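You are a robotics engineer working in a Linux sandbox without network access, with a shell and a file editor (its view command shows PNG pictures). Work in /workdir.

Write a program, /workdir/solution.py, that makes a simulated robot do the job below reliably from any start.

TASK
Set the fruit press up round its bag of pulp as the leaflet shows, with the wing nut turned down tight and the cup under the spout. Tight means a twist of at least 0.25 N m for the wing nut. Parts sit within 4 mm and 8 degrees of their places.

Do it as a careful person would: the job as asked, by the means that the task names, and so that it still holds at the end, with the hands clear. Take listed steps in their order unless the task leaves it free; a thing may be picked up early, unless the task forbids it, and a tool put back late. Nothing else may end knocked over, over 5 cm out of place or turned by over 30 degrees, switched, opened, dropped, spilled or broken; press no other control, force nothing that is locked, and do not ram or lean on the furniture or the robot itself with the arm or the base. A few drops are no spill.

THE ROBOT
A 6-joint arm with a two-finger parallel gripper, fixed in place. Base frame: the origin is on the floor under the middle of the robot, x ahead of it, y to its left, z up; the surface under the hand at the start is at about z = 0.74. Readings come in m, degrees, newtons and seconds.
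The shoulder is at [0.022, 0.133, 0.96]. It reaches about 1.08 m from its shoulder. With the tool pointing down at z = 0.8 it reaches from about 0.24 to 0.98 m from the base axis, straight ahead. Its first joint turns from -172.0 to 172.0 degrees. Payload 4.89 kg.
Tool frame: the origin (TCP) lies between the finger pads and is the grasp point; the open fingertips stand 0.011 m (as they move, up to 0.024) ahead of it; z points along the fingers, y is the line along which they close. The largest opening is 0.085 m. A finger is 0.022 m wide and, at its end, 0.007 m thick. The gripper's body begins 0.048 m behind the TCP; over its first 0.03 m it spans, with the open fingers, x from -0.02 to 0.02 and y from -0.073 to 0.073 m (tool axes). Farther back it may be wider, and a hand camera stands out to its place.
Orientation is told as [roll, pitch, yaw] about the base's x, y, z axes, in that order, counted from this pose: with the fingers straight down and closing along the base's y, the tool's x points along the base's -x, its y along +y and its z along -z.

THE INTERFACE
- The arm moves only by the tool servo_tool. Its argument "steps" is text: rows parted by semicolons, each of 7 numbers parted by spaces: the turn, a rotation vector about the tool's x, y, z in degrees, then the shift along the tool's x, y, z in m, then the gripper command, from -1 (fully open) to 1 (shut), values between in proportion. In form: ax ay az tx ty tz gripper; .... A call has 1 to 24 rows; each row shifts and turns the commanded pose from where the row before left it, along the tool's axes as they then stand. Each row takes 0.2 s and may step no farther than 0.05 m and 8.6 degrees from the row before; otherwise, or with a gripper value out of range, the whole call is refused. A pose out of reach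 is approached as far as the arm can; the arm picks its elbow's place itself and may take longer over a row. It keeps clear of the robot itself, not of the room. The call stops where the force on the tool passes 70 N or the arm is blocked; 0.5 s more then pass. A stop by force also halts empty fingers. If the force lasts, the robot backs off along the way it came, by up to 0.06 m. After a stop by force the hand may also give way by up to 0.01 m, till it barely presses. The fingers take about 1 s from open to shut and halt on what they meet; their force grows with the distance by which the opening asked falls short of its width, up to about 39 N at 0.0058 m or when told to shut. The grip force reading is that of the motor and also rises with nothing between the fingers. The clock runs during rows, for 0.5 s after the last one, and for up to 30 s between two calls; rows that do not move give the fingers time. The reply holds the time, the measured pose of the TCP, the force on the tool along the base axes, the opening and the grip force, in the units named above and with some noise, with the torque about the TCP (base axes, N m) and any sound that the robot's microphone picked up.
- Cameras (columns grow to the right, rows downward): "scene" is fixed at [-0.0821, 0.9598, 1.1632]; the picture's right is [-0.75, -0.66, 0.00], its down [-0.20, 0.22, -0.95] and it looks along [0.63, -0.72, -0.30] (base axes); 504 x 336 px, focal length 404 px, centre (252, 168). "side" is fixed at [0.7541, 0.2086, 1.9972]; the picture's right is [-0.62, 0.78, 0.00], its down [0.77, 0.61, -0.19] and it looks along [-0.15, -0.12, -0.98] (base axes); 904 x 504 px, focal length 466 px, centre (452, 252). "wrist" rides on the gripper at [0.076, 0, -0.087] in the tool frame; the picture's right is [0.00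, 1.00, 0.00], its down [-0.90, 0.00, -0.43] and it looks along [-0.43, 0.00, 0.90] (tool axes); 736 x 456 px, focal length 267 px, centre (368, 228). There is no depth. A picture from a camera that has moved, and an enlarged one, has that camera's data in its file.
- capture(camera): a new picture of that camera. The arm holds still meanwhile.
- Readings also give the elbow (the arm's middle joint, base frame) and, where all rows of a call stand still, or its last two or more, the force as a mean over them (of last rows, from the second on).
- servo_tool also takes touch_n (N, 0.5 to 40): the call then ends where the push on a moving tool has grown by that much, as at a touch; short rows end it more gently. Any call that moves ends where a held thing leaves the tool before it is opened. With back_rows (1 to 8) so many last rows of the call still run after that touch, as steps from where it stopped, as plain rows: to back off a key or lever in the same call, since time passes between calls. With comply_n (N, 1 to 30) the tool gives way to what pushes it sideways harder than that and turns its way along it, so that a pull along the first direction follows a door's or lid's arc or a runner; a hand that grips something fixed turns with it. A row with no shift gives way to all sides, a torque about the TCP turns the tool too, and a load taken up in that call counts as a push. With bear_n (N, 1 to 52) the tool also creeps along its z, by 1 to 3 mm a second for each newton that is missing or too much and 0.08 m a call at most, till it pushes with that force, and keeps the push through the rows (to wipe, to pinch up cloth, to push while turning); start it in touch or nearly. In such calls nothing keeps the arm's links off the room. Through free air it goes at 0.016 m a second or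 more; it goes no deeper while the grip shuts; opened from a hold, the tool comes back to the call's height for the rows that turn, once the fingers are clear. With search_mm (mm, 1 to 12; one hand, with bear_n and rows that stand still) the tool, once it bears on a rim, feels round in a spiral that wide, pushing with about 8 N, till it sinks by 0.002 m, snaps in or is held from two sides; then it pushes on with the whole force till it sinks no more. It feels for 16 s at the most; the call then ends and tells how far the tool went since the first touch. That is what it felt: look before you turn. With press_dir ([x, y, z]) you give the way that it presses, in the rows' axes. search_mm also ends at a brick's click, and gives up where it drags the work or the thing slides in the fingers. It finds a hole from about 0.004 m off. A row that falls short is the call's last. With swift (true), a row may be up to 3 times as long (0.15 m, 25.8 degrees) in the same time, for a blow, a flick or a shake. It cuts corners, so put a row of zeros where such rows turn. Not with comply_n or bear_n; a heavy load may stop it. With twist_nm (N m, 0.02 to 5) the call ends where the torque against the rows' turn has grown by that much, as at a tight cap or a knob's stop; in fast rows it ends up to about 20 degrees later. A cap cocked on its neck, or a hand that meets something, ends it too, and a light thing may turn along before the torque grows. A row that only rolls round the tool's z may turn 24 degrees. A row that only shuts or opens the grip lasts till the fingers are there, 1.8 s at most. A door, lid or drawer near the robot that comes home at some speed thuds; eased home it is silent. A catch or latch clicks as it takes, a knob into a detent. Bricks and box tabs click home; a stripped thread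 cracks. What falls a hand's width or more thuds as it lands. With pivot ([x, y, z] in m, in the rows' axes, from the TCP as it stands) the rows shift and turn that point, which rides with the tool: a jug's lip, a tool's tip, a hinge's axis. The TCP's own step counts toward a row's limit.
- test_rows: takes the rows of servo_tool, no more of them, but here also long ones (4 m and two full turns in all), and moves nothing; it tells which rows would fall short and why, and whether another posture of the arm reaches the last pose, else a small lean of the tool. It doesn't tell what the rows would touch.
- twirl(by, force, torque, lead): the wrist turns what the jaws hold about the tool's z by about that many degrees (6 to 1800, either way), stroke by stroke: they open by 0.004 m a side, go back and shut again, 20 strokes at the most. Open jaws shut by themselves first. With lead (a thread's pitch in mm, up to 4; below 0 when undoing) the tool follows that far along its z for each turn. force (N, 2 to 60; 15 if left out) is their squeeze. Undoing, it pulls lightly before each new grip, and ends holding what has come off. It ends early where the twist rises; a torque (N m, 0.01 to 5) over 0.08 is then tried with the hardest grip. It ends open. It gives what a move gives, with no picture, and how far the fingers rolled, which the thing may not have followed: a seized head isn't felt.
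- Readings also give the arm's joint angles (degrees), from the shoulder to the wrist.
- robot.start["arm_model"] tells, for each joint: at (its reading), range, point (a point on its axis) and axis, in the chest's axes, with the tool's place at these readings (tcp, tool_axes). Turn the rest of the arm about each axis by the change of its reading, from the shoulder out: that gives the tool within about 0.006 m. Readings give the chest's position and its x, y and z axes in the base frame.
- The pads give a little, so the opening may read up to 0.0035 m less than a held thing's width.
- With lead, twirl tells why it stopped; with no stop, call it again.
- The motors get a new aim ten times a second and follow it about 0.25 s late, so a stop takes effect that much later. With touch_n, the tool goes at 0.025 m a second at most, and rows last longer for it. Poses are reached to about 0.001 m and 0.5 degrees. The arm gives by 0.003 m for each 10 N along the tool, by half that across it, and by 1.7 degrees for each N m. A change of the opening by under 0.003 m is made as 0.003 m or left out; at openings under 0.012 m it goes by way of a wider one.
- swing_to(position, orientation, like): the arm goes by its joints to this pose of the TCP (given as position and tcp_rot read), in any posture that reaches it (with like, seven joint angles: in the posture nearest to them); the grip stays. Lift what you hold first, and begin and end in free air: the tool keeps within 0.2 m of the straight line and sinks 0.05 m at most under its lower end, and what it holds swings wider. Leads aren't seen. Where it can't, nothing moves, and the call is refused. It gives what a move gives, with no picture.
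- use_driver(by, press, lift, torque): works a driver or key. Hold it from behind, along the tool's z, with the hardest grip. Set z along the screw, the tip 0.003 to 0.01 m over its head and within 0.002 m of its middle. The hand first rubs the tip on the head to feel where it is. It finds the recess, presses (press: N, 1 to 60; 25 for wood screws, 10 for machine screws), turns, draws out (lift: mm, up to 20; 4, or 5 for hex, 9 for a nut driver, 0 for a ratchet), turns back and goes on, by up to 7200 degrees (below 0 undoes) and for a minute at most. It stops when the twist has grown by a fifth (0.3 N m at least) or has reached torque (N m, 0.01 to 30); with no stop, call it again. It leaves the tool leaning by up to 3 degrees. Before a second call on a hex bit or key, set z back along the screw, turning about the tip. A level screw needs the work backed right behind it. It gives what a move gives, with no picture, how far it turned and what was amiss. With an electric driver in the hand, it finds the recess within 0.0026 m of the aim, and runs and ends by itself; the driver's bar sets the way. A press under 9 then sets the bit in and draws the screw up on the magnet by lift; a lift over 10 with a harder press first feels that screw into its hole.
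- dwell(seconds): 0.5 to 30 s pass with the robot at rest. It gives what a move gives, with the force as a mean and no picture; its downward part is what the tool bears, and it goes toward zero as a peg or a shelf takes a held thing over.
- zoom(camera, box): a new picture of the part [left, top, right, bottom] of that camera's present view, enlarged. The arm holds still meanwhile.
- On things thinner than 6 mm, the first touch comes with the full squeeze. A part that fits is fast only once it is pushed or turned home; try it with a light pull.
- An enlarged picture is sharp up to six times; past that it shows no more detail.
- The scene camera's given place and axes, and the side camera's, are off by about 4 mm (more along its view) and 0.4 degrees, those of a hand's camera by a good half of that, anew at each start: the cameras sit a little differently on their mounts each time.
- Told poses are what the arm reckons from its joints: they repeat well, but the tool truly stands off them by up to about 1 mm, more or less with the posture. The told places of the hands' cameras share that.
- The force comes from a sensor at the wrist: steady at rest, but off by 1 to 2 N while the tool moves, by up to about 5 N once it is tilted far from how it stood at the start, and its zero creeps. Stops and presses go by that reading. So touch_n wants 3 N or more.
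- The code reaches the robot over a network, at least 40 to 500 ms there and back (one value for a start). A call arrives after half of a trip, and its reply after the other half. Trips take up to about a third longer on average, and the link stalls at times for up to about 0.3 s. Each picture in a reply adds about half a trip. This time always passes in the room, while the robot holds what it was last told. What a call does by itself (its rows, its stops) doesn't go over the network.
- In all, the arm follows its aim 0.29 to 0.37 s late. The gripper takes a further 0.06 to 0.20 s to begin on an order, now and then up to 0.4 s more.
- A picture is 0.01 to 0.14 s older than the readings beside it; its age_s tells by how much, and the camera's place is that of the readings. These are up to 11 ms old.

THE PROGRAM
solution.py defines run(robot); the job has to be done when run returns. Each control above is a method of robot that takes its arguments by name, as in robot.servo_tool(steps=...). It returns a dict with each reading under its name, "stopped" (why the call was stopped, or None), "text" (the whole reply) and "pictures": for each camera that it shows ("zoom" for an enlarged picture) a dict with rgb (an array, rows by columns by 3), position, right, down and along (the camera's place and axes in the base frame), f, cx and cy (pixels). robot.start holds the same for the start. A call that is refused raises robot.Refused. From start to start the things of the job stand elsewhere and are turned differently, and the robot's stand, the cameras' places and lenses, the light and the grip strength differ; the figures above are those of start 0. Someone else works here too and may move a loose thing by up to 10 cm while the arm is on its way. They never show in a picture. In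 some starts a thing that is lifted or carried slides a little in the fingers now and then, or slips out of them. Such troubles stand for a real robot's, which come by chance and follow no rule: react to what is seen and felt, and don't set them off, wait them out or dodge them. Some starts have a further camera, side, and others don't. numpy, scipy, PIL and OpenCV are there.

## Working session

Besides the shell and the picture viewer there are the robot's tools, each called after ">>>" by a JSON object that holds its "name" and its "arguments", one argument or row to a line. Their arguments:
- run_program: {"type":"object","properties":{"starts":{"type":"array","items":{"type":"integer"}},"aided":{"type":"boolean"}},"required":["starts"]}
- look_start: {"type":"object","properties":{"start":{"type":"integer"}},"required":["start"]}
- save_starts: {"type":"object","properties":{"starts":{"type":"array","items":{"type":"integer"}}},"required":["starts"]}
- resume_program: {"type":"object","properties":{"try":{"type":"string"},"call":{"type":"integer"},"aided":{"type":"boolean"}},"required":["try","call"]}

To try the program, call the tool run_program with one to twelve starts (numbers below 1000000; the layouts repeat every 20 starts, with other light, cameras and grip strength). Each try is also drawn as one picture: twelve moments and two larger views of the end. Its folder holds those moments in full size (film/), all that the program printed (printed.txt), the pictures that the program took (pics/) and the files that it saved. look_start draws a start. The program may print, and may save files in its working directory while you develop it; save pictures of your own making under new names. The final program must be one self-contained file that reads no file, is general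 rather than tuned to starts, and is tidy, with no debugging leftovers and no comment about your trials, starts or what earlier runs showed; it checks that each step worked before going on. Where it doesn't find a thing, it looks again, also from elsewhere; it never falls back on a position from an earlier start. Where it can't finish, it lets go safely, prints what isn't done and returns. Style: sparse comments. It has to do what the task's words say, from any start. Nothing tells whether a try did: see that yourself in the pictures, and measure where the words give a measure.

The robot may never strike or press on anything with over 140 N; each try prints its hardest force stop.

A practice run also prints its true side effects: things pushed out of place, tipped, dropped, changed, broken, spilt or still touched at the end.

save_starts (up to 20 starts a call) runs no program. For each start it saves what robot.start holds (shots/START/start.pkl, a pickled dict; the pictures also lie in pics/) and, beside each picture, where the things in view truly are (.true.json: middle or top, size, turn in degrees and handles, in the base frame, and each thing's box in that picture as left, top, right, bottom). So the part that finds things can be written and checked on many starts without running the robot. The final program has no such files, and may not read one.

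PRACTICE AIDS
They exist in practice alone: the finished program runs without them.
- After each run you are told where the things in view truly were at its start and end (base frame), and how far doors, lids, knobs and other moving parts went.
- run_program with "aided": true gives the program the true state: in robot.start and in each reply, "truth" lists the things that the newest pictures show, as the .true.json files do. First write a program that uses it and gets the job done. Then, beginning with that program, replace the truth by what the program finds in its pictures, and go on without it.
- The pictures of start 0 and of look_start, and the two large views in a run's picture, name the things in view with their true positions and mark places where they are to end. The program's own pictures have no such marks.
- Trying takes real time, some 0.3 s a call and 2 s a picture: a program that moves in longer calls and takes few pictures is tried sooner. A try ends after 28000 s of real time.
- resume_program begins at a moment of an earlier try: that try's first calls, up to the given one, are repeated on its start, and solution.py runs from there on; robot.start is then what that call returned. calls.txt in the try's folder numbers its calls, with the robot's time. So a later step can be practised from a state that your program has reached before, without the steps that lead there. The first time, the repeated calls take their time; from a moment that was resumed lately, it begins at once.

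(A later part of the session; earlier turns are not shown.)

```bash
cd /workdir; cat src/d_kinds.py src/e_arm.py src/f_room.py
```

```text
# ---------------------------------------------------------------- finding things

class Kind:
    """A sort of thing. `rests` are the ways it can lie, each (turn, period of its yaw), upright first;
    from `tips` it falls upright when let go; `twins` are the turns that leave it looking the same;
    one that `spins` may have any yaw in its place."""

    def __init__(self, name, mesh, colours, rests, twins=(SAME,), tips=(), spins=False,
                 grain=0.005, spacing=0.003, doubts=()):
        self.name, self.mesh, self.twins, self.spins, self.grain = name, mesh, twins, spins, grain
        self.doubts = [*doubts, *(shift(*(grain * way)) for way in (EY, -EY, EX, -EX))]
        self.sure = 0.97 if doubts else 0.8
        self.cloud = np.vstack([mesh.points, mesh.scatter(spacing)[0]])
        points, faces = mesh.scatter(0.001 + mesh.radius / 40)
        keep = np.concatenate([np.flatnonzero(mesh.material[faces] == m)[:500 // len(colours)] for m in colours])
        keep = np.random.default_rng(0).permutation(keep)
        self.skin, self.normals = points[keep], mesh.normals[faces[keep]]
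        self.paint = np.array([MATERIALS.index(m) for m in mesh.material[faces[keep]]])
        self.main = MATERIALS.index(colours[0])
        self.rests = [(self.laid(T), period) for T, period in rests]
        self.tips = [self.laid(T) for T in tips]

    def laid(self, T):
        points = apply(T, self.mesh.points)
        low, high = points.min(0), points.max(0)
        return shift(*-(low + high)[:2] / 2, -low[2]) @ T

    def nearest_rest(self, T):
        """The rest that is most like the pose T, as (tilt between them, its number, twin of T)."""
        options = [(angle((T @ twin)[2, :3], rest[2, :3]), k, T @ twin)
                   for k, (rest, _) in enumerate(self.rests) for twin in self.twins]
        return min(options, key=lambda o: o[0])

    def lays(self, end=None):
        """Ways to put the thing down, the best first, each with whether it ends upright; rests up to that number."""
        upright = [(T, True) for T in (self.rests[0][0], *self.tips) if self is not PIN]
        return upright + [(T, False) for T, _ in self.rests[1:end]]

    def miss(self, T, place):
        """How far (m, degrees) the thing at T is from a place."""
        off, middle = inv(place) @ T, self.mesh.middle
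        turned = angle(off[:3, 2], EZ) if self.spins else min(gap(off, twin)[1] for twin in self.twins)
        return norm(apply(off, middle) - middle), turned

    def template(self, rest):
        """Surface points that show from above, and pairs of points just outside the outline."""
        points, normals = apply(rest, self.skin), self.normals @ rest[:3, :3].T
        shown = (normals[:, 2] > -0.3) & ~hidden(EZ, points + 0.004 * normals, [(self.mesh, rest)])
        shown = np.flatnonzero(shown)[:120]
        body = apply(rest, self.mesh.points)
        turns = np.radians(np.arange(0, 360, 15))
        ways = np.c_[np.cos(turns), np.sin(turns), 0 * turns]
        sides = (body @ ways.T).max(0) + 1.3 * self.grain
        border = ways / (ways @ ways.T / sides).max(1)[:, None]
        pairs = np.stack([border, border + body[:, 2].max() * EZ])
        return points[shown], normals[shown], self.paint[shown], pairs

    def colour(self, views, T, others):
        """How well the pictures' colours agree with the thing at T; less where little of it shows."""
        points = apply(T, self.skin)
        agreed, total, shown = 0.0, 1e-6, 0.0
        for view in views:
            facing = np.maximum(((self.normals @ T[:3, :3].T) * unit(view.eye - points)).sum(1), 0)
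            weights = facing * view.sees(points, [(self.mesh, T), *others])
            agreed += weights @ view.sample(view.materials, self.paint, points)
            total += weights.sum()
            shown = max(shown, weights.sum() / (facing.sum() + 1e-6))
        share = agreed / total
        return float((ramp(share, -0.3, 0.3) if self is PIN else share) * min(1, shown / 0.3))

    def weigh(self, views, guess, others, reach, sway=0):
        T, edges = fit(views, self.mesh, guess, lying(self, guess, sway=sway), others, reach)
        return edges * self.colour(views, T, others), T

    def judge(self, views, guess, others, reach=0.007, sway=0):
        """The best fit near a guess as (merit, pose); with `sway` its tilt and height are free too."""
        middle = pose(self.mesh.middle)
        tilts = [middle @ turn(axis, a) @ inv(middle) for axis in (EX, EY, EZ) for a in (sway, -sway) if sway]
        best = (0.0, guess)
        for nudge in [SAME, *tilts, *self.doubts]:
            best = max(best, self.weigh(views, best[1] @ nudge, others, reach, sway), key=merit_of)
            if not 0.2 < best[0] < self.sure + 0.01 * sway:
                break
        return best


def merit_of(found):
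    return found[0]


def lying(kind, T, millimetres=15, degrees=15, sway=0):
    """Stiffness for a thing that lies on something."""
    level = inv(T) @ pose(apply(T, kind.mesh.middle))
    return slack(level, (millimetres, millimetres, 0.01 + sway / 2), (0.01 + sway, 0.01 + sway, degrees))


def grid(frame, xs, ys, step):
    x, y = np.meshgrid(np.arange(xs[0], xs[1] + step / 2, step), np.arange(ys[0], ys[1] + step / 2, step))
    return apply(frame, np.c_[x.ravel(), y.ravel(), 0 * x.ravel()])


def peaks(scores, yaws, places, kind, rest, count):
    """The best of the scores by yaw and place, as (score, pose)."""
    found = []
    while len(found) < count and scores.size and scores.max() > 0.2:
        i, k = np.unravel_index(scores.argmax(), scores.shape)
        found.append((scores[i, k], spot(*places[k], yaws[i]) @ rest[0]))
        scores[np.ix_(np.abs(wrap(yaws - yaws[i], rest[1])) < 25, norm(places - places[k]) < 4 * kind.grain)] = 0
    return found


def search(view, kind, places, others, count):
    """Poses among `places` where an upright thing best fits the picture's colours, as (score, pose)."""
    T, period = kind.rests[0]
    points, normals, paint, pairs = kind.template(T)
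    scale, covered = view.scale(places.mean(0)), view.covered(others)
    layers = np.zeros_like(view.materials)
    for m in set(paint):
        layers[m] = cv2.GaussianBlur(view.materials[m] * ~covered, (0, 0), 0.25 * kind.grain * scale + 0.3)
    inner = np.where(covered, np.float32(0.3), layers)
    away = cv2.distanceTransform((layers[kind.main] < 0.3).astype(np.uint8), cv2.DIST_L2, 3) / scale
    middles = places + points[:, 2].mean() * EZ
    near = view.sample(away[None], 0, middles) < norm(points[:, :2]).min() + 2 * kind.grain + 0.2 * points[:, 2].max()
    places = places[near & view.inside(view.project(middles))]
    yaws = np.arange(0, period, 10.0)
    scores = np.zeros((len(yaws), len(places)))
    for score, yaw in zip(scores, yaws):
        R = turn(EZ, yaw)
        rough = view.sample(inner, paint[:20], places[:, None] + apply(R, points[:20])).mean(1)
        best = np.argsort(-rough)[:500]
        at = places[best, None]
        weights = np.maximum(unit(view.eye - at[:, 0]) @ apply(R, normals).T, 0)
        score[best] = (weights * view.sample(inner, paint, at + apply(R, points))).sum(1)
        score[best] /= np.maximum(weights.sum(1), 0.15 * len(points))
        score[best] -= 0.7 * view.sample(layers, kind.main, at[:, None] + apply(R, pairs)).min(1).mean(1)
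    return peaks(scores, yaws, places, kind, kind.rests[0], count)


def detect(views, kind, places, others, count):
    """Up to `count` upright things of a kind that aren't among the others, as (merit, pose), the best first."""
    guesses = sorted((g for view in views for g in search(view, kind, places, others, count + 2)), key=merit_of, reverse=True)

    def apart(T, found):
        return all(norm(apply(T, kind.mesh.middle) - apply(U, kind.mesh.middle)) > 0.015 for _, U in found)

    judged, found = [], []
    for _, guess in guesses[:4 * count + 4]:
        sure = [j for j in judged if j[0] > 0.7]
        if len(sure) < count and apart(guess, sure):
            judged.append(kind.judge(views, guess, others, 1.4 * kind.grain + 0.001))
    for merit, T in sorted(judged, key=merit_of, reverse=True):
        rivals = [(kind.mesh, U) for _, U in found]
        if apart(T, found) and len(found) < count and not overlaps(kind, T, [U for _, U in found]):
            found.append((merit if not rivals else kind.judge(views, T, others + rivals, 0.002)[0], T))
    return found


def overlaps(kind, T, poses):
    tree = cKDTree(apply(T, kind.cloud))
    return any(np.mean(tree.query(apply(U, kind.cloud[::5]))[0] < 0.003) > 0.25 for U in poses)


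def clues(view, kind, others, scale):
    """The colours and edges of a picture, blurred to a kind's grain, with those of known things faded."""
    known = np.zeros(view.size[::-1], np.uint8)
    for body in others:
        u, v = np.rint(view.project(apply(body[1], view.outline(*body, count=3000)[0]))).astype(int).T
        known[v, u] = 1
    fresh = (cv2.dilate(known, np.ones((7, 7))) == 0) & ~view.covered([])
    fade = np.where(view.covered(others), np.float32(0.6), np.float32(1))
    blur, spread = 0.25 * kind.grain * scale + 0.3, np.ones([int(0.7 * kind.grain * scale) // 2 * 2 + 1] * 2)
    layers = [*(view.materials * fade), *(cv2.dilate(r * fresh * np.sqrt(fade), spread) for r in view.ridges)]
    return np.stack([cv2.GaussianBlur(layer, (0, 0), blur) for layer in layers])


def rummage(view, kind, places, others):
    """Poses among `places` where a thing lying any way up best fits colours and edges, as (score, pose)."""
    places = places[view.inside(view.project(places))]
    if not len(places):
        return []
    centre = places[norm(view.project(places) - view.size * (0.5, 0.4)).argmin()]
    layers, found = clues(view, kind, others, view.scale(centre)), []
    for rest in kind.rests:
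        skin, normals, paint, _ = kind.template(rest[0])
        skin, paint = skin[normals[:, 2] > 0.2][:40], paint[normals[:, 2] > 0.2][:40]
        yaws = np.arange(0, rest[1], 10.0)
        scores = np.zeros((len(yaws), len(places)))
        for score, yaw in zip(scores, yaws):
            T = spot(*centre, yaw) @ rest[0]
            edge, along, _ = view.outline(kind.mesh, T, count=100)
            if len(edge) < 12:
                continue
            pick = np.random.default_rng(0).permutation(len(edge))[:80]
            edge, ahead = apply(T, edge[pick]), apply(T, edge[pick] + MM * along[pick])
            ways = len(MATERIALS) + np.rint(bearing((view.project(ahead) - view.project(edge)).T) / 30).astype(int) % 6
            best = np.arange(len(places))
            for n, keep in ((8, 3000), (25, 300), (80, 0)):
                at = places[best, None]
                colours = view.sample(layers, paint[:n // 2], at + apply(turn(EZ, yaw), skin[:n // 2])).mean(1)
                fits = view.sample(layers, ways[:n], at + edge[:n] - centre).mean(1) * (0.3 + 0.7 * colours) ** 0.5
                score[best], best = fits * (keep == 0), best[np.argsort(-fits)[:keep]]
        found += peaks(scores, yaws, places, kind, rest, 3)
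    return found


def track(view, kind, T, pads, others):
    """Where a held thing is, which may have slid down or turned between the pads, as (merit, pose)."""
    sag = unit(-pads[2, :3] * (1, 0, 1))
    frame = pads @ turn(EY, np.degrees(np.arctan2(sag[0], sag[2])))
    play = 0.3 if kind is PIN else 1
    best = (0.0, T)
    for turned, down, aside in SLIDES:
        doubt = (0.002 * abs(turned) + 10 * abs(aside)) / play + 3 * abs(down) + 0.02 * (best[0] > 0)
        if best[0] < 0.92 - doubt:
            guess = frame @ shift(aside, 0, down) @ turn(EY, turned) @ inv(frame) @ T
            stiffness = slack(inv(guess) @ frame, (1.2 * play, 0.6, 2), (1, 4 * play, 1.5))
            U, support = fit([view], kind.mesh, guess, stiffness, others, 0.003)
            paint = 1 if kind is PIN else kind.colour([view], U, others) ** 0.3
            best = max(best, (support * paint - doubt, U), key=merit_of)
    return best


def pitched(*degrees, period=360):
    return [(turn(EY, a), period) for a in degrees]


SLIDES = [(a, z * MM, x * MM) for a in (0, 7, -7, 14, -14, 22, -22)
          for z, x in ((0, 0), (2, 0), (4.5, 0), (7, 0), (10, 0), (-3, 0), (3, 3), (3, -3))]
UP, ROUND, HALF = [(SAME, 360)], [(SAME, 10)], [(SAME, 180)]
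SPUN = [turn(EZ, a) for a in range(0, 360, 15)]
ENDS = [SAME, turn(EZ, 180)]
TIPS = (25, 45, 55, 62, 68)

PRESS = Kind("press", press_mesh(), ["red", "pulp", "brown"], UP, grain=0.012, spacing=0.004)
LEAFLET = Kind("leaflet", leaflet_mesh(), ["print", "paper"], UP, grain=0.012, spacing=0.012)
HOLDER = Kind("pin holder", holder_mesh(), ["pale"], HALF, ENDS)
CUP = Kind("cup", cup_mesh(), ["blue"], ROUND + pitched(87) + pitched(180, period=10), SPUN, spins=True, grain=0.002)
BASKET = Kind("basket half", basket_mesh(), ["slat"], pitched(0, 90, -90, 180),
              doubts=[turn(EZ, a) for a in (20, -20, 10, -10)])
PIN = Kind("locking pin", pin_mesh(), ["steel"], HALF + [(turn(EX, 90), 360)], ENDS, grain=0.003, spacing=0.0015)
PLATE = Kind("half moon plate", plate_mesh(), ["pale"], pitched(0, -90, 180, 146, -146),
             tips=[turn(EX, side * a) for a in (*TIPS, 74) for side in (1, -1)])
BLOCK = Kind("press block", block_mesh(), ["brown"], HALF + pitched(90, period=90),
             [T @ block_roll(a) for T in ENDS for a in (0, 90, 180, 270)])
DISC = Kind("pressure disc", disc_mesh(), ["black"], pitched(0, 180, period=10) + pitched(143), SPUN,
            tips=[turn(EY, a) for a in TIPS], spins=True)
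WASHER = Kind("thrust washer", washer_mesh(), ["brass"], ROUND + pitched(90), SPUN, spins=True, grain=0.003)
NUT = Kind("wing nut", nut_mesh(), ["red"], HALF + [(turn(EX, 90), 360)] + pitched(180, period=180), ENDS,
           tips=[turn(EX, 15), turn(EX, 30), *(turn(EY, a) for a in TIPS)], spins=True, grain=0.004)
# ---------------------------------------------------------------- the arm

DOWN = pose(rot=np.diag([-1.0, 1.0, -1.0]))


class Trouble(Exception):
    """A step didn't work out; the caller may try again."""


def jaw_command(width):
    return float(np.clip(1 - 2 * width / OPENING, -1, 1))


def upright(p, yaw, pitch=0.0):
    """Tool pose with the fingers down and the camera looking toward `yaw`."""
    return spot(*p, yaw) @ turn(EY, pitch) @ DOWN


def raised(T, dz):
    return shift(z=dz) @ T


def levelled(poses):
    """The poses with their tilt changing evenly from the first to the last."""
    ups = np.linspace(poses[0][2, :3], poses[-1][2, :3], len(poses))
    return [T @ turn(unit(np.cross(up, T[2, :3])), angle(up, T[2, :3])) for T, up in zip(poses, ups)]


def heading(T):
    return bearing(T[:3, 1]) - 90


def line(A, B, step):
    """Poses from A (left out) to B, no farther apart than a row may go."""
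    way = untwist(inv(A) @ B)
    n = int(np.ceil(max(norm(way[:3]) / step, np.degrees(norm(way[3:])) / 7.5, 1)))
    return [A @ twist(way * k / n) for k in range(1, n + 1)]


def through(poses, step):
    return [T for A, B in zip(poses, poses[1:]) for T in line(A, B, step)]


def rows(poses, command):
    steps = [untwist(inv(a) @ b) for a, b in zip(poses, poses[1:])]
    return "; ".join(" ".join(f"{v:.6f}" for v in (*np.degrees(s[3:]), *s[:3], command)) for s in steps)


class Arm:
    def __init__(self, robot):
        self.robot = robot
        model = robot.start["arm_model"]
        self.used = [i for i, a in enumerate(model["axis"]) if norm(np.array(a)) > 0.5]
        chest = pose(robot.start["chest position"], np.transpose(robot.start["chest axes"]))
        self.pivots = apply(chest, model["point"])[self.used]
        self.axes = unit(np.array(model["axis"])[self.used] @ chest[:3, :3].T)
        self.shoulder = self.pivots[0]
        self.home = np.array(model["at"])[self.used]
        self.limits = np.array(model["range"])[self.used] + np.outer([5, 5, 12, 5, 5, 3], [1, -1])
        self.home_tool = chest @ pose(model["tcp"], np.transpose(model["tool_axes"]))
        self.skew = np.cross(np.eye(3)[None], self.axes[:, None])
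        self.command = -1.0
        self.read(robot.start)

    def read(self, reply):
        rot = Rotation.from_euler("xyz", reply["tcp_rot"], degrees=True).as_matrix()
        self.tool = pose(reply["position"], rot) @ DOWN
        self.width = reply["width"]
        self.force = np.array(reply["force"])
        self.moment = np.array(reply["moment"])
        self.joints = np.array(reply["joint angles"])[self.used]
        self.stopped = reply["stopped"]

    def forward(self, joints):
        q = np.radians(joints - self.home)[:, None, None]
        turns = np.eye(3) + np.sin(q) * self.skew + (1 - np.cos(q)) * self.skew @ self.skew
        rot, p = np.eye(3), np.zeros(3)
        pivots, axes = [], []
        for R, pivot, axis in zip(turns, self.pivots, self.axes):
            pivots.append(rot @ pivot + p)
            axes.append(rot @ axis)
            rot, p = rot @ R, p + rot @ (pivot - R @ pivot)
        return pose(p, rot) @ self.home_tool, np.array(pivots), np.array(axes)

    def solve(self, goal, seed=None):
        """Joint angles for a tool pose, or None out of reach. Without a seed the wrist picks its turn."""
        q = self.home.copy() if seed is None else seed.copy()
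        if seed is None:
            q[0] += wrap(bearing(goal[:3, 3]) - bearing(self.home_tool[:3, 3]))
            q[5] += q[0] - self.home[0] - heading(goal) + heading(self.home_tool)
        for _ in range(25):
            T, pivots, axes = self.forward(q)
            error = np.r_[goal[:3, 3] - T[:3, 3], 0.15 * np.cross(T[:3, :3].T, goal[:3, :3].T).sum(0)]
            if norm(error) < 3e-4:
                q[5] = wrap(q[5]) if seed is None else q[5]
                return q if np.all((q >= self.limits[:, 0]) & (q <= self.limits[:, 1])) else None
            J = np.vstack([np.cross(axes, T[:3, 3] - pivots).T, 0.3 * axes.T])
            step = np.degrees(np.linalg.solve(J.T @ J + 1e-5 * np.eye(6), J.T @ error))
            q += step * min(1, 25 / np.abs(step).max())
            q[2] = max(q[2], 3.0)
        return None

    def links(self, joints):
        """The forearm and the wrist as (end, end, radius)."""
        _, pivots, axes = self.forward(joints)
        elbow, first, second, third = pivots[2:]
        side = unit(second - first)
        corner = third + axes[5] * ((second - third) @ axes[5])
        return [(elbow + side * ((first - elbow) @ side), first, 0.05),
                (first - 0.03 * side, second, 0.048),
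                (second - 0.03 * unit(corner - second), corner, 0.048),
                (corner - 0.03 * axes[5], corner + 0.05 * axes[5], 0.048)]

    def swing(self, A, B):
        """Poses from A to B as the joints would go, the wrist unwinding as needed; none if out of reach."""
        a, b = self.solve(A, self.joints), self.solve(B)
        if a is None or b is None:
            return []
        count = 2 + int(norm((b - a) / (1, 1.4, 2, 3, 3, 3.5)))
        return [self.forward(q)[0] for q in np.linspace(a, b, count)]

    def follow(self, poses, **options):
        """Runs through the poses; True if nothing stopped the arm."""
        for k in range(0, len(poses), 24):
            chunk = [self.tool if k == 0 else poses[k - 1], *poses[k:k + 24]]
            self.read(self.robot.servo_tool(steps=rows(chunk, self.command), **options))
            if self.stopped:
                return False
        return True

    def allows(self, poses):
        """Whether the robot itself finds the way free."""
        marks = np.unique(np.linspace(0, len(poses) - 1, 24).astype(int))
        reply = self.robot.test_rows(steps=rows([self.tool] + [poses[k] for k in marks], self.command))
        return "row" not in str(reply.get("would fall short"))

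    def jaws(self, width):
        self.command = jaw_command(width)
        self.follow([self.tool])


# ---------------------------------------------------------------- clearances

class Thing:
    def __init__(self, kind, T):
        self.kind, self.pose = kind, T
        self.step = None

    @property
    def body(self):
        return self.kind.mesh, self.pose

    @property
    def middle(self):
        return apply(self.pose, self.kind.mesh.middle)


@lru_cache(64)
def hand_shape(width):
    boxes = hand_boxes(width)
    signs = np.array([(x, y, z) for x in (1, -1) for y in (1, -1) for z in (1, -1)])
    return [(inv(T), half, apply(T, signs * half)) for T, half in boxes]


def hand_gap(points, width, far=0.03):
    """Least distance from the hand to points given in the tool frame."""
    points = points[(np.abs(points - (0.02, 0, -0.1)) < np.array([0.085, 0.08, 0.145]) + far).all(1)]
    least = far
    if not len(points):
        return least
    for into, half, corners in hand_shape(round(width, 3)):
        near = points[((points > corners.min(0) - least) & (points < corners.max(0) + least)).all(1)]
        if len(near):
            out = np.abs(apply(into, near)) - half
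            least = min(least, (norm(np.maximum(out, 0)) + np.minimum(out.max(1), 0)).min())
    return least


def hand_corners(tool, width):
    return apply(tool, np.vstack([corners for _, _, corners in hand_shape(round(width, 3))]))


class Room:
    """The things on the table as points, and the bounds (normal, level) that the arm keeps within."""

    def __init__(self, things, bounds):
        points = np.vstack([np.zeros((1, 3))] + [apply(t.pose, t.kind.cloud) for t in things])
        self.points = points[np.argsort(points[:, 2])]
        self.heights = self.points[:, 2].copy()
        self.tree = cKDTree(self.points, balanced_tree=False)
        self.bounds = bounds

    def inward(self, points):
        return min([np.inf] + [level - (points @ normal).max() for normal, level in self.bounds])

    def hand(self, tool, width, far=0.03):
        corners = hand_corners(tool, width)
        high = self.points[np.searchsorted(self.heights, corners[:, 2].min() - far):]
        return min(hand_gap(apply(inv(tool), high), width, far), self.inward(corners))

    def load(self, points, far=0.03):
        return min(far, self.tree.query(points, distance_upper_bound=far)[0].min())

    def links(self, links):
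        gaps = []
        for a, b, radius in links:
            points = np.linspace(a, b, 2 + int(norm(b - a) / 0.025))
            gaps += [self.load(points, 0.1) - radius, points[:, 2].min() - radius - TABLE, self.inward(points) - radius]
        return min(gaps)
```

```bash
cd /workdir; cat src/f_steps.py src/g_robot.py src/h_find.py
```

```text
# ---------------------------------------------------------------- grasps and the leaflet's steps

ROUGH = 6.0


class Grasp:
    """Jaws closing along `across` on a spot of a thing, the fingertips `bite` past it.
    A cost of ROUGH or more marks a grasp that only serves to set a fallen part upright."""

    def __init__(self, kind, across, way, width, middle, bite, cost):
        self.kind, self.width, self.cost = kind, width, cost
        self.pads = shift(z=lead(width) - bite)
        self.pose = pose(middle, np.column_stack([np.cross(across, way), across, way])) @ inv(self.pads)

    @cached_property
    def fits(self):
        points = apply(inv(self.pose), self.kind.cloud)
        padded = (np.abs(points[:, 0]) < 0.01) & (np.abs(points[:, 2] - lead(self.width) + 0.019) < 0.018)
        return (padded.sum() > 5 and np.ptp(points[padded, 1]) > self.width - 0.004
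                and all(hand_gap(points, self.width + more, 0.002) > 0.001 for more in (0.005, 0.016)))


def grasps(kind, across, width, spots, bites, cost=0.0):
    """Grasps from all round the closing axis; spots are (x, y, z, cost) and bites (depth, cost), in mm."""
    leans = (0, 10, -10, 15, -15, 20, -20, 25, -25, 30, -30, 37, -37, 45)
    ahead = -EZ if abs(across[2]) < 0.1 else EX
    ways = [turn(across, quarter + lean)[:3, :3] @ ahead for quarter in (0, 90, 180, 270) for lean in leans]
    return [Grasp(kind, side * across, way, width * MM, np.array(s[:3]) * MM, bite * MM, cost + s[3] + extra)
            for side in (1, -1) for way in ways for s in spots for bite, extra in bites]


def both_ways(offsets, scale):
    return [(side * d, (d / scale) ** 2) for d in offsets for side in ((1, -1) if d else (1,))]


def slat_grasps(number, aside, height, width, cost):
    T = turn(EZ, 19.75 * number)
    bites = [(11, 0), (7, 0.6)] + [(3, 1.2)] * (cost >= ROUGH)
    return grasps(BASKET, T[:3, 0], width, [(*apply(T, (65.1 + width / 2, aside, height)), cost)], bites)


@lru_cache
def grasps_for(kind):
    if kind is CUP:
        return grasps(kind, EY, 56.2, [(0, 0, 31, 0), (0, 0, 22, 1)], [(8, 0), (2, 0.5)])
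    if kind is BASKET:
        spots = [(k, 0, 78, 10.1, cost) for k, cost in both_ways((0, 1, 2), 1.2)]
        spots += [(k, 0, z, 10.1, ROUGH) for k in (2, -2, 3, -3, 4, -4) for z in (10, 78)]
        spots += [(k, 0, z, 7.8, ROUGH) for k in (2, -2, 3, -3) for z in (4, 84)]
        spots += [(k, k, z, 7.8, ROUGH) for k in (4, -4) for z in (33, 38, 44)]
        return [g for spot in spots for g in slat_grasps(*spot)]
    if kind is PIN:
        corners = [(0, y, z, 1 + cost) for y, cost in both_ways((3.2, 4, 5.1, 6.3, 7.3), 4) for z in (11, 15)]
        return (grasps(kind, EX, 21.8, [(0, 0, 20, 0)], [(5, 0), (2, 0.6)]) + grasps(kind, EX, 21.8, corners, [(0, 0)])
                + grasps(kind, EX, 21.8, [(0, 0, 17, 0)], [(1.5, 0)], ROUGH)
                + grasps(kind, EY, 6, [(0, 0, 20, 0)], [(5, 0), (2, 0.6)], 2.5))
    if kind is PLATE:
        spots = [(31, y, 19, cost) for y, cost in both_ways((0, 8, 15, 21, 28), 32)]
        rims = [(30.6, y, 5, cost) for y, cost in both_ways((0, 14, 20), 20)]
        return (grasps(kind, EX, 15, spots, [(6.5, 0), (4, 0.15), (1.5, 0.5)])
                + grasps(kind, EX, 61.2, rims, [(12, 0), (6, 0.3)], ROUGH)
                + grasps(kind, EZ, 10, [(50, 0, 5, 0), (9, 35, 5, 0), (9, -35, 5, 0)], [(6, 0), (2, 0.5)], ROUGH))
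    if kind is BLOCK:
        spots = [(x, 0, 10, cost) for x, cost in both_ways((0, 10, 17, 23, 30, 37), 32)]
        return grasps(kind, EY, 20, spots, [(6, 0), (3, 0.1), (0, 0.5), (-3, 1.2)])
    aside = both_ways((0, 6), 15)
    if kind is DISC:
        return (grasps(kind, EY, 34, [(x, 0, 12, cost) for x, cost in aside], [(4, 0), (2, 0.3), (0, 0.8)])
                + grasps(kind, EY, 66, [(0, 0, 3, 0)], [(9, 0), (6, 0.3), (2, 0.8)], ROUGH))
    if kind is WASHER:
        return grasps(kind, EY, 38, [(x, 0, 4.5, cost) for x, cost in aside], [(3, 0), (1.5, 0.3), (0, 0.8), (-3, 1.5)])
    hub = grasps(kind, EY, 32, [(0, 0, 13, 0)], [(8, 0), (4, 0.3)])
    wings = [g for a in (0, 45, -45, 90) for g in
             grasps(kind, turn(EX, a)[:3, 1], 11.8, [(31, 0, 16, 0), (-31, 0, 16, 0)], [(7, 0)], ROUGH + 1)]
    for grasp in hub:
        grasp.cost += ROUGH * (grasp.pose[2, 2] > -0.95)
    return hub + wings


class Step:
    """A place in the press's frame, the way there as offsets from it (mm), and how the part may lie in it."""

    def __init__(self, name, kind, place, yaw, way, twins=None):
        self.name, self.kind, self.twins = name, kind, np.array(twins or kind.twins)
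        self.target = spot(*np.multiply(place, MM), yaw)
        self.slack = {NUT: 0.018, CUP: 0.003, BASKET: 0.003}.get(kind, 0.006)
        self.way = [shift(*np.multiply(offset, MM)) for offset in way]


def onto_spindle(name, kind, z):
    return Step(name, kind, (0, 0, z), 0, [(0, 0, 250 - z), (0, 0, 238 - z)])


INTO_TRAY, INTO_EYES = [(14, 0, 66), (0, 0, 18)], [(0, 0, 42), (0, 0, 24)]
INTO_BASKET, ONTO_STACK = [(16, 0, 64), (-0.8, 0, 42)], [(0, 12, 45), (0, 0, 8)]
STEPS = [Step("cup", CUP, (150, 0, 9.6), 0, [(42, 0, 14), (36, 0, 3), (0, 0, 3)]),
         Step("back basket half", BASKET, (-0.6, 0, 66.3), 180, INTO_TRAY),
         Step("front basket half", BASKET, (0.6, 0, 66.3), 0, INTO_TRAY),
         Step("left pin", PIN, (0, -83.6, 142.7), 0, INTO_EYES),
         Step("right pin", PIN, (0, 83.6, 142.7), 0, INTO_EYES),
         Step("back plate", PLATE, (-1.4, 0, 119.5), 180, INTO_BASKET),
         Step("front plate", PLATE, (1.4, 0, 119.5), 0, INTO_BASKET),
         Step("left lower block", BLOCK, (0, -25, 144.8), 180, ONTO_STACK),
         Step("right lower block", BLOCK, (0, 25, 144.8), 0, ONTO_STACK),
         Step("back upper block", BLOCK, (-24.5, 0, 164.8), 90, ONTO_STACK),
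         Step("front upper block", BLOCK, (24.5, 0, 164.8), -90, ONTO_STACK),
         onto_spindle("pressure disc", DISC, 184.8),
         onto_spindle("thrust washer", WASHER, 202.8),
         onto_spindle("wing nut", NUT, 211.8)]


# ---------------------------------------------------------------- moving and looking

class Worker:
    """The arm with its camera and what it knows of the table."""

    def __init__(self, robot):
        self.robot, self.arm = robot, Arm(robot)
        picture = robot.start["pictures"]["wrist"]
        self.lens, self.grey = inv(self.arm.tool) @ camera_of(picture), np.full(3, 5.0)
        first = View(picture, self.arm.tool, self.arm.width, self.lens, self.grey)
        self.f, self.centre, self.size = first.f, first.centre, first.size
        self.things, self.bounds, self.trail = [], [], []
        self.press = self.held = self.grasp = self.grip = None

    def others(self, *skip):
        return [t for t in self.things if t not in skip]

    def bodies(self, *skip):
        return [t.body for t in self.others(*skip)]

    def look(self, points=None):
        """A picture, enlarged on the points if there are any."""
        if points is None:
            picture = self.robot.capture(camera="wrist")["pictures"]["wrist"]
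        else:
            q = apply(inv(self.arm.tool @ self.lens), points)
            pixels = np.clip(self.f * q[:, :2] / np.maximum(q[:, 2:], 0.01) + self.centre, 0, self.size)
            half = self.size / 2 * np.clip(((np.ptp(pixels, axis=0) + 24) / self.size).max(), 0.25, 1)
            middle = np.clip((pixels.min(0) + pixels.max(0)) / 2, half, self.size - half)
            box = [int(round(v)) for v in (*middle - half, *middle + half)]
            picture = self.robot.zoom(camera="wrist", box=box)["pictures"]["zoom"]
        if self.held:
            self.held.pose = self.arm.tool @ self.grip
        return View(picture, self.arm.tool, self.arm.width, self.lens, self.grey)

    def lowest(self, tool):
        points = hand_corners(tool, self.arm.width)
        if self.held:
            points = np.vstack([points, apply(tool @ self.grip, self.held.kind.mesh.points)])
        return points[:, 2].min()

    def over(self, tool, level):
        """The pose raised till all is `level` over the table, and drawn in if it is out of reach there."""
        T = raised(tool, max(0, TABLE + level - self.lowest(tool)))
        inward = -unit(T[:3, 3] * (1, 1, 0))
        return next((U for U in (pose(d * inward) @ T for d in (0, 0.02, 0.05, 0.1)) if self.arm.solve(U) is not None), None)

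    def is_free(self, poses, room, margin):
        joints = None
        for T in poses:
            joints = self.arm.solve(T, joints)
            if joints is None or room.links(self.arm.links(joints)) < 0.005:
                return False
            if room.hand(T, self.arm.width) < margin:
                return False
            if self.held and room.load(apply(T @ self.grip, self.held.kind.cloud[::3])) < margin:
                return False
        return True

    def skim(self, swing, room, start, goal):
        """Lowers a swing so that the held thing is carried no higher than what lies in its way asks for."""
        heights = []
        for k, T in enumerate(swing):
            low, high = T[2, 3] - self.lowest(T) + TABLE + 0.025, T[2, 3]
            low = max(low, start[2, 3] * (k == 0), goal[2, 3] * (k == len(swing) - 1))
            while high - low > 0.008:
                middle = (low + high) / 2
                low, high = (low, middle) if self.is_free([raised(T, middle - T[2, 3])], room, 0.016) else (middle, high)
            heights.append(high)
        apart = np.abs(np.subtract.outer(range(len(swing)), range(len(swing))))
        heights = (heights - 0.025 * np.maximum(apart - 2, 0)).max(1)
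        return [raised(T, min(0, z - T[2, 3])) for T, z in zip(swing, heights)]

    def route(self, goal, leeway=0.0):
        """A way up and across, and a way down to the goal; None if there is none."""
        start, room = self.arm.tool, Room(self.others(self.held), [(way, level + leeway) for way, level in self.bounds])
        for level in (0.11, 0.15, 0.185, 0.22, 0.26, 0.29):
            a, b = (self.over(T, level) for T in (start, goal))
            plain = [] if a is None or b is None else self.arm.swing(a, b)
            for swing in [levelled(plain), plain] if plain and self.held else [plain]:
                swing = [raised(T, max(0, TABLE + level - self.lowest(T))) for T in swing]
                if not swing or not self.is_free(swing, room, 0.012):
                    continue
                swing = self.skim([a, *swing[1:-1], b], room, start, goal) if self.held else [a, *swing[1:-1], b]
                ends = ((start, swing[0]), (goal, swing[-1]))
                if all(self.is_free(line(end, top, 0.015), room, 0.003) for end, top in ends if norm((end - top)[:2, 3])):
                    across = through([start, swing[0], *swing[:-1:2], swing[-1], swing[-1]], 0.035)
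                    down = through([swing[-1], goal, goal], 0.02)
                    if self.arm.allows(across + down):
                        return across, down
        return None

    def holding(self):
        return bool(self.held) and abs(self.arm.width - self.grasp.width) < 0.005

    def move(self, path, **options):
        if not self.arm.follow(path, **options):
            raise Trouble(f"the arm {self.arm.stopped}")
        if self.held and not self.holding():
            raise Trouble(f"the {self.held.kind.name} left the fingers")

    def withdraw(self, goal):
        """Takes the open fingers away; a stop as they lose touch with something is no matter."""
        if not any(self.arm.follow(line(self.arm.tool, goal, 0.008) + [goal]) for _ in range(3)):
            raise Trouble(f"the arm {self.arm.stopped}")

    def travel(self, goal, route=None):
        route = route or self.route(goal) or self.route(goal, 0.05)
        if route is None:
            raise Trouble("there is no free way")
        across, down = route
        self.trail = []
        if self.lowest(goal) > TABLE + 0.1 and not self.held:
            self.move(across + down)
        else:
            self.move(across)
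            self.move(down, touch_n=8)

    def go_see(self, point, distance, yaw, lean):
        """Brings the camera to look at a point from about that side; False if it can't."""
        room = Room(self.things, self.bounds)
        options = [(y, s, d) for y in range(-180, 180, 30) for s in (0, 12, 25, 35, 45) for d in (1, 0.85, 1.15)]
        options.sort(key=lambda o: abs(o[0]) / 30 + abs(o[1] - lean) / 12 + abs(o[2] - 1) * 5)
        for turned, slant, factor in options:
            eye = apply(spot(*point, yaw + turned) @ turn(EY, -slant), (0, 0, distance * factor))
            goal = upright(eye, yaw + turned, 8.5 - slant) @ pose(-self.lens[:3, 3])
            if norm(goal[:2, 3]) > 0.28 and self.is_free([goal], room, 0.025):
                route = self.route(goal) or self.route(goal, 0.05)
                if route:
                    self.travel(goal, route)
                    return True
        return False


class Finder(Worker):
    """Finds the press and the parts."""

    COUNTS = {BASKET: 2, PLATE: 2, HOLDER: 1, BLOCK: 4, NUT: 1, DISC: 1, WASHER: 1, CUP: 1, PIN: 2}
    standing = 2

    def on_press(self, x, y, z=0.0):
        return apply(self.press.pose, (x, y, z))

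    @property
    def back(self):
        return bearing(-self.press.pose[:3, 0])

    def over_board(self, points, margin=0.0):
        x, y, _ = apply(inv(self.press.pose), points).T
        return (np.abs(x - 0.0441) < 0.1477 + margin) & (np.abs(y) < 0.1077 + margin)

    def of_kind(self, kind):
        return [t for t in self.things if t.kind is kind]

    def loose(self):
        return [t for t in self.things if t.kind in self.COUNTS and not t.step]

    def find_press(self):
        first = 0.7 * bearing(self.arm.tool[:3, 3])
        floor = grid(shift(z=TABLE), (-0.6, 1.1), (-1.1, 1.1), PRESS.grain)
        for yaw in first + np.array([0, -40, 40, -80, 80]):
            if not self.go_see(apply(turn(EZ, yaw), (0.6, 0, TABLE)), 0.68, yaw, 20):
                continue
            for merit, T in detect([self.look()], PRESS, floor, [], 1):
                if merit > 0.2 and self.measure_press(T):
                    return
        raise Trouble("the press wasn't found")

    def measure_press(self, guess):
        """Looks at the press from above at three turns of the wrist."""
        self.things = [Thing(PRESS, guess)]
        middle, yaw = guess[:3, 3], bearing(guess[:3, 3])
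        around = middle + [(x, y, z) for x in (-0.16, 0.16) for y in (-0.16, 0.16) for z in (0, 0.06)]
        views = []
        for turned in (-115, 0, 115):
            self.travel(upright(middle + 0.34 * EZ, yaw + turned))
            views.append(self.look(around))
        found = detect(views, PRESS, grid(guess, (-0.06, 0.06), (-0.06, 0.06), PRESS.grain), [], 1)
        self.things = []
        guesses = [T @ shift(x, y) for _, T in [*found, (0, guess)] for x in (-0.006, 0, 0.006) for y in (-0.006, 0, 0.006)]
        support, T, lens = max((calibrate(views, PRESS.mesh, T, self.lens) for T in guesses), key=lambda c: c[0])
        if support < 0.65:
            return False
        self.lens = lens
        self.press = Thing(PRESS, spot(*T[:3, 3], bearing(T[:3, 0])))
        self.things = [self.press]
        beside = grid(T, (-0.12, 0.16), (-0.22, 0.22), 0.008)
        logs = np.vstack([np.log(v.sample(v.smooth[None], 0, beside[v.sees(beside, self.bodies())]) + 6) for v in views])
        self.grey = np.median(logs[np.ptp(logs - np.median(logs, 0), axis=1) < 0.15], 0)
        return True

    def find_leaflet(self):
        self.go_see(self.on_press(-0.15, 0, 0.1), 0.6, self.back, 35)
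        places = grid(self.press.pose, (-0.6, 0.2), (-0.7, 0.7), LEAFLET.grain)
        found = detect([self.look()], LEAFLET, places, self.bodies(), 1)
        self.things += [Thing(LEAFLET, T) for merit, T in found if merit > 0.12]

    def missing(self):
        return [kind for kind, count in self.COUNTS.items() if len(self.of_kind(kind)) < count]

    def holes(self):
        return [holder.pose @ spot(x, 0, 0.025, 90) for holder in self.of_kind(HOLDER) for x in (0.0218, -0.0218)]

    def in_holder(self, thing):
        return thing.kind is PIN and any(norm((hole - thing.pose)[:3, 3]) < 0.004 for hole in self.holes())

    def add(self, kind, T, views):
        self.things.append(Thing(kind, T))
        if kind is HOLDER:
            holes = sorted(self.holes(), key=lambda hole: -PIN.weigh(views, hole, self.bodies(), 0.002)[0])
            self.things += [Thing(PIN, hole) for hole in holes[:self.standing]]

    def forget(self, thing):
        pins = [t for t in self.things if thing.kind is HOLDER and self.in_holder(t)]
        self.standing = len(pins) if thing.kind is HOLDER else self.standing
        self.things = self.others(thing, *pins)

    def view_of(self, point, distance, yaw, lean, reach=0.26):
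        self.go_see(point, distance, yaw, lean)
        flat = grid(pose(point, self.press.pose[:3, :3]), (-reach, reach), (-reach, reach), reach / 3)
        return self.look(flat)

    def gather(self, views):
        """Adds the upright parts that show in the views and are still missing."""
        for kind in self.missing():
            if kind is not PIN:
                places = grid(self.press.pose, (-0.35, 0.28), (-0.68, 0.68), kind.grain)
                for merit, T in detect(views, kind, places, self.bodies(), self.COUNTS[kind] - len(self.of_kind(kind))):
                    if merit > 0.48 and not self.over_board(apply(T, kind.mesh.middle), 0.005):
                        self.add(kind, T, views)

    def survey(self):
        """Looks over both halves of the table, then closer wherever something may hide."""
        for side in (1, -1):
            outward = bearing(side * self.press.pose[:3, 1])
            self.gather([self.view_of(self.on_press(0.05, side * 0.33), 0.55, self.back, 15),
                         self.view_of(self.on_press(0, side * 0.3), 0.55, outward, 15)])
        for x, y in [(x, side * y) for y in (0.25, 0.47) for side in (-1, 1) for x in (0.14, -0.14)] + [(0.16, 0)]:
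            if self.missing():
                self.gather([self.view_of(self.on_press(x, y), 0.4, self.back, 0)])
        points = apply(inv(self.press.pose), np.vstack([apply(t.pose, t.kind.mesh.points) for t in self.things]))
        for way in (-EX, EY, -EY):
            normal = self.press.pose[:3, :3] @ way
            self.bounds.append((normal, normal @ self.press.pose[:3, 3] + max((points @ way).max() + 0.1, 0.4)))


class Seeker(Finder):
    """Finds parts that have been moved or have fallen."""

    def perches(self, point, reach, step):
        """Spots round a point where a thing may lie: on the table, or on top of what stands there."""
        spots = grid(shift(*point[:2], TABLE), (-reach, reach), (-reach, reach), step)
        spots = spots[apply(inv(self.press.pose), spots)[:, 0] < 0.27]
        cloud = Room(self.others(*self.of_kind(LEAFLET)), []).points
        for p, near in zip(spots, cKDTree(cloud[:, :2]).query_ball_point(spots[:, :2], 0.004)):
            p[2] = cloud[near, 2].max(initial=TABLE)
        return spots

    def footing(self, kind, T, room):
        """1 if a thing could rest at T; less if it would float, sink in or stand askew on its own."""
        if overlaps(kind, T, [t.pose for t in self.of_kind(kind)]):
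            return 0.0
        points = apply(T, kind.cloud)
        height = points[:, 2].min() - TABLE
        propped = max(ramp(height, 0.002, 0.006), ramp(kind.nearest_rest(T)[0], 10, 20))
        return 1 - 0.5 * max(propped * max(0.1, ramp(room.load(points), 0.003, 0.007)), ramp(-height, 0.002, 0.006))

    def locate(self, views, kind, places, guesses):
        """Poses of a thing that may lie any way up or lean on something, as (merit, pose), the best first."""
        others, room = self.bodies(), Room(self.things, [])

        def ranked(fits):
            return sorted(((merit * self.footing(kind, T, room), T) for merit, T in fits), key=merit_of, reverse=True)

        guesses = guesses + [T for view in views for _, T in rummage(view, kind, places, others)]
        rough = ranked(kind.weigh(views, T, others, 0.008, 12) for T in guesses)
        return ranked(kind.judge(views, T, others, 0.006, 12) for _, T in rough[:6])

    def flattened(self, views, kind, T):
        """The pose fitted anew as lying on the table, if it is near that."""
        tilt, k, T = kind.nearest_rest(T)
        up, middle, rest = T[2, :3], pose(kind.mesh.middle), kind.rests[k][0]
        level = T @ middle @ turn(unit(np.cross(rest[2, :3], up)), tilt) @ inv(middle)
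        height = apply(level, kind.mesh.points)[:, 2].min() - TABLE
        flat = tilt < 4 and abs(height) < 0.002
        return kind.weigh(views, raised(level, -height), self.bodies(), 0.002)[1] if flat else T

    def recover(self, kind, views, point):
        """Looks closely at what might be a missing thing in the views; True if one is found."""
        guesses = [self.press.pose @ step.target for step in STEPS if step.kind is kind] + self.holes() * (kind is PIN)
        visited = []
        for merit, T in self.locate(views, kind, self.perches(point, 0.3, kind.grain), guesses):
            middle, size = apply(T, kind.mesh.middle), kind.mesh.radius
            if merit < 0.15 or any(norm(middle - p) < 0.03 for p in visited):
                continue
            visited.append(middle)
            close = [self.view_of(middle, 0.2 + size, self.back + a, 25, 0.03 + size) for a in (0, 120, -120)]
            merit, T = self.locate(close, kind, self.perches(middle, 0.02 + size / 2, kind.grain / 2), [T])[0]
            if merit > 0.5:
                self.add(kind, self.flattened(close, kind, T), close)
                return True
        return False

    def review(self, views):
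        """Forgets the loose things that the views ought to show but don't."""
        for thing in [t for t in self.loose() if not self.in_holder(t)]:
            points, others = apply(thing.pose, thing.kind.skin), self.bodies(thing)
            showing = [view for view in views if view.sees(points, others).mean() > 0.6]
            if showing:
                merit, T = thing.kind.judge(showing, thing.pose, others, 0.004)
                if merit < 0.45 or gap(T, thing.pose)[0] > 0.004:
                    self.forget(thing)

    def look_round(self, point):
        """Looks about a point from three sides, and on over the table till nothing is missing."""
        beyond = [self.on_press(x, y) for x in (0.08, -0.15) for y in (0, 0.25, -0.25, 0.5, -0.5)]
        for p in [np.r_[point[:2], TABLE], *sorted(beyond, key=lambda p: norm(p - point))]:
            views = [self.view_of(p, 0.45, self.back + turned, 12) for turned in (0, 110, -110)]
            self.review(views)
            for kind in self.COUNTS:
                while kind in self.missing() and self.recover(kind, views, p):
                    pass
            if not self.missing():
                return
```

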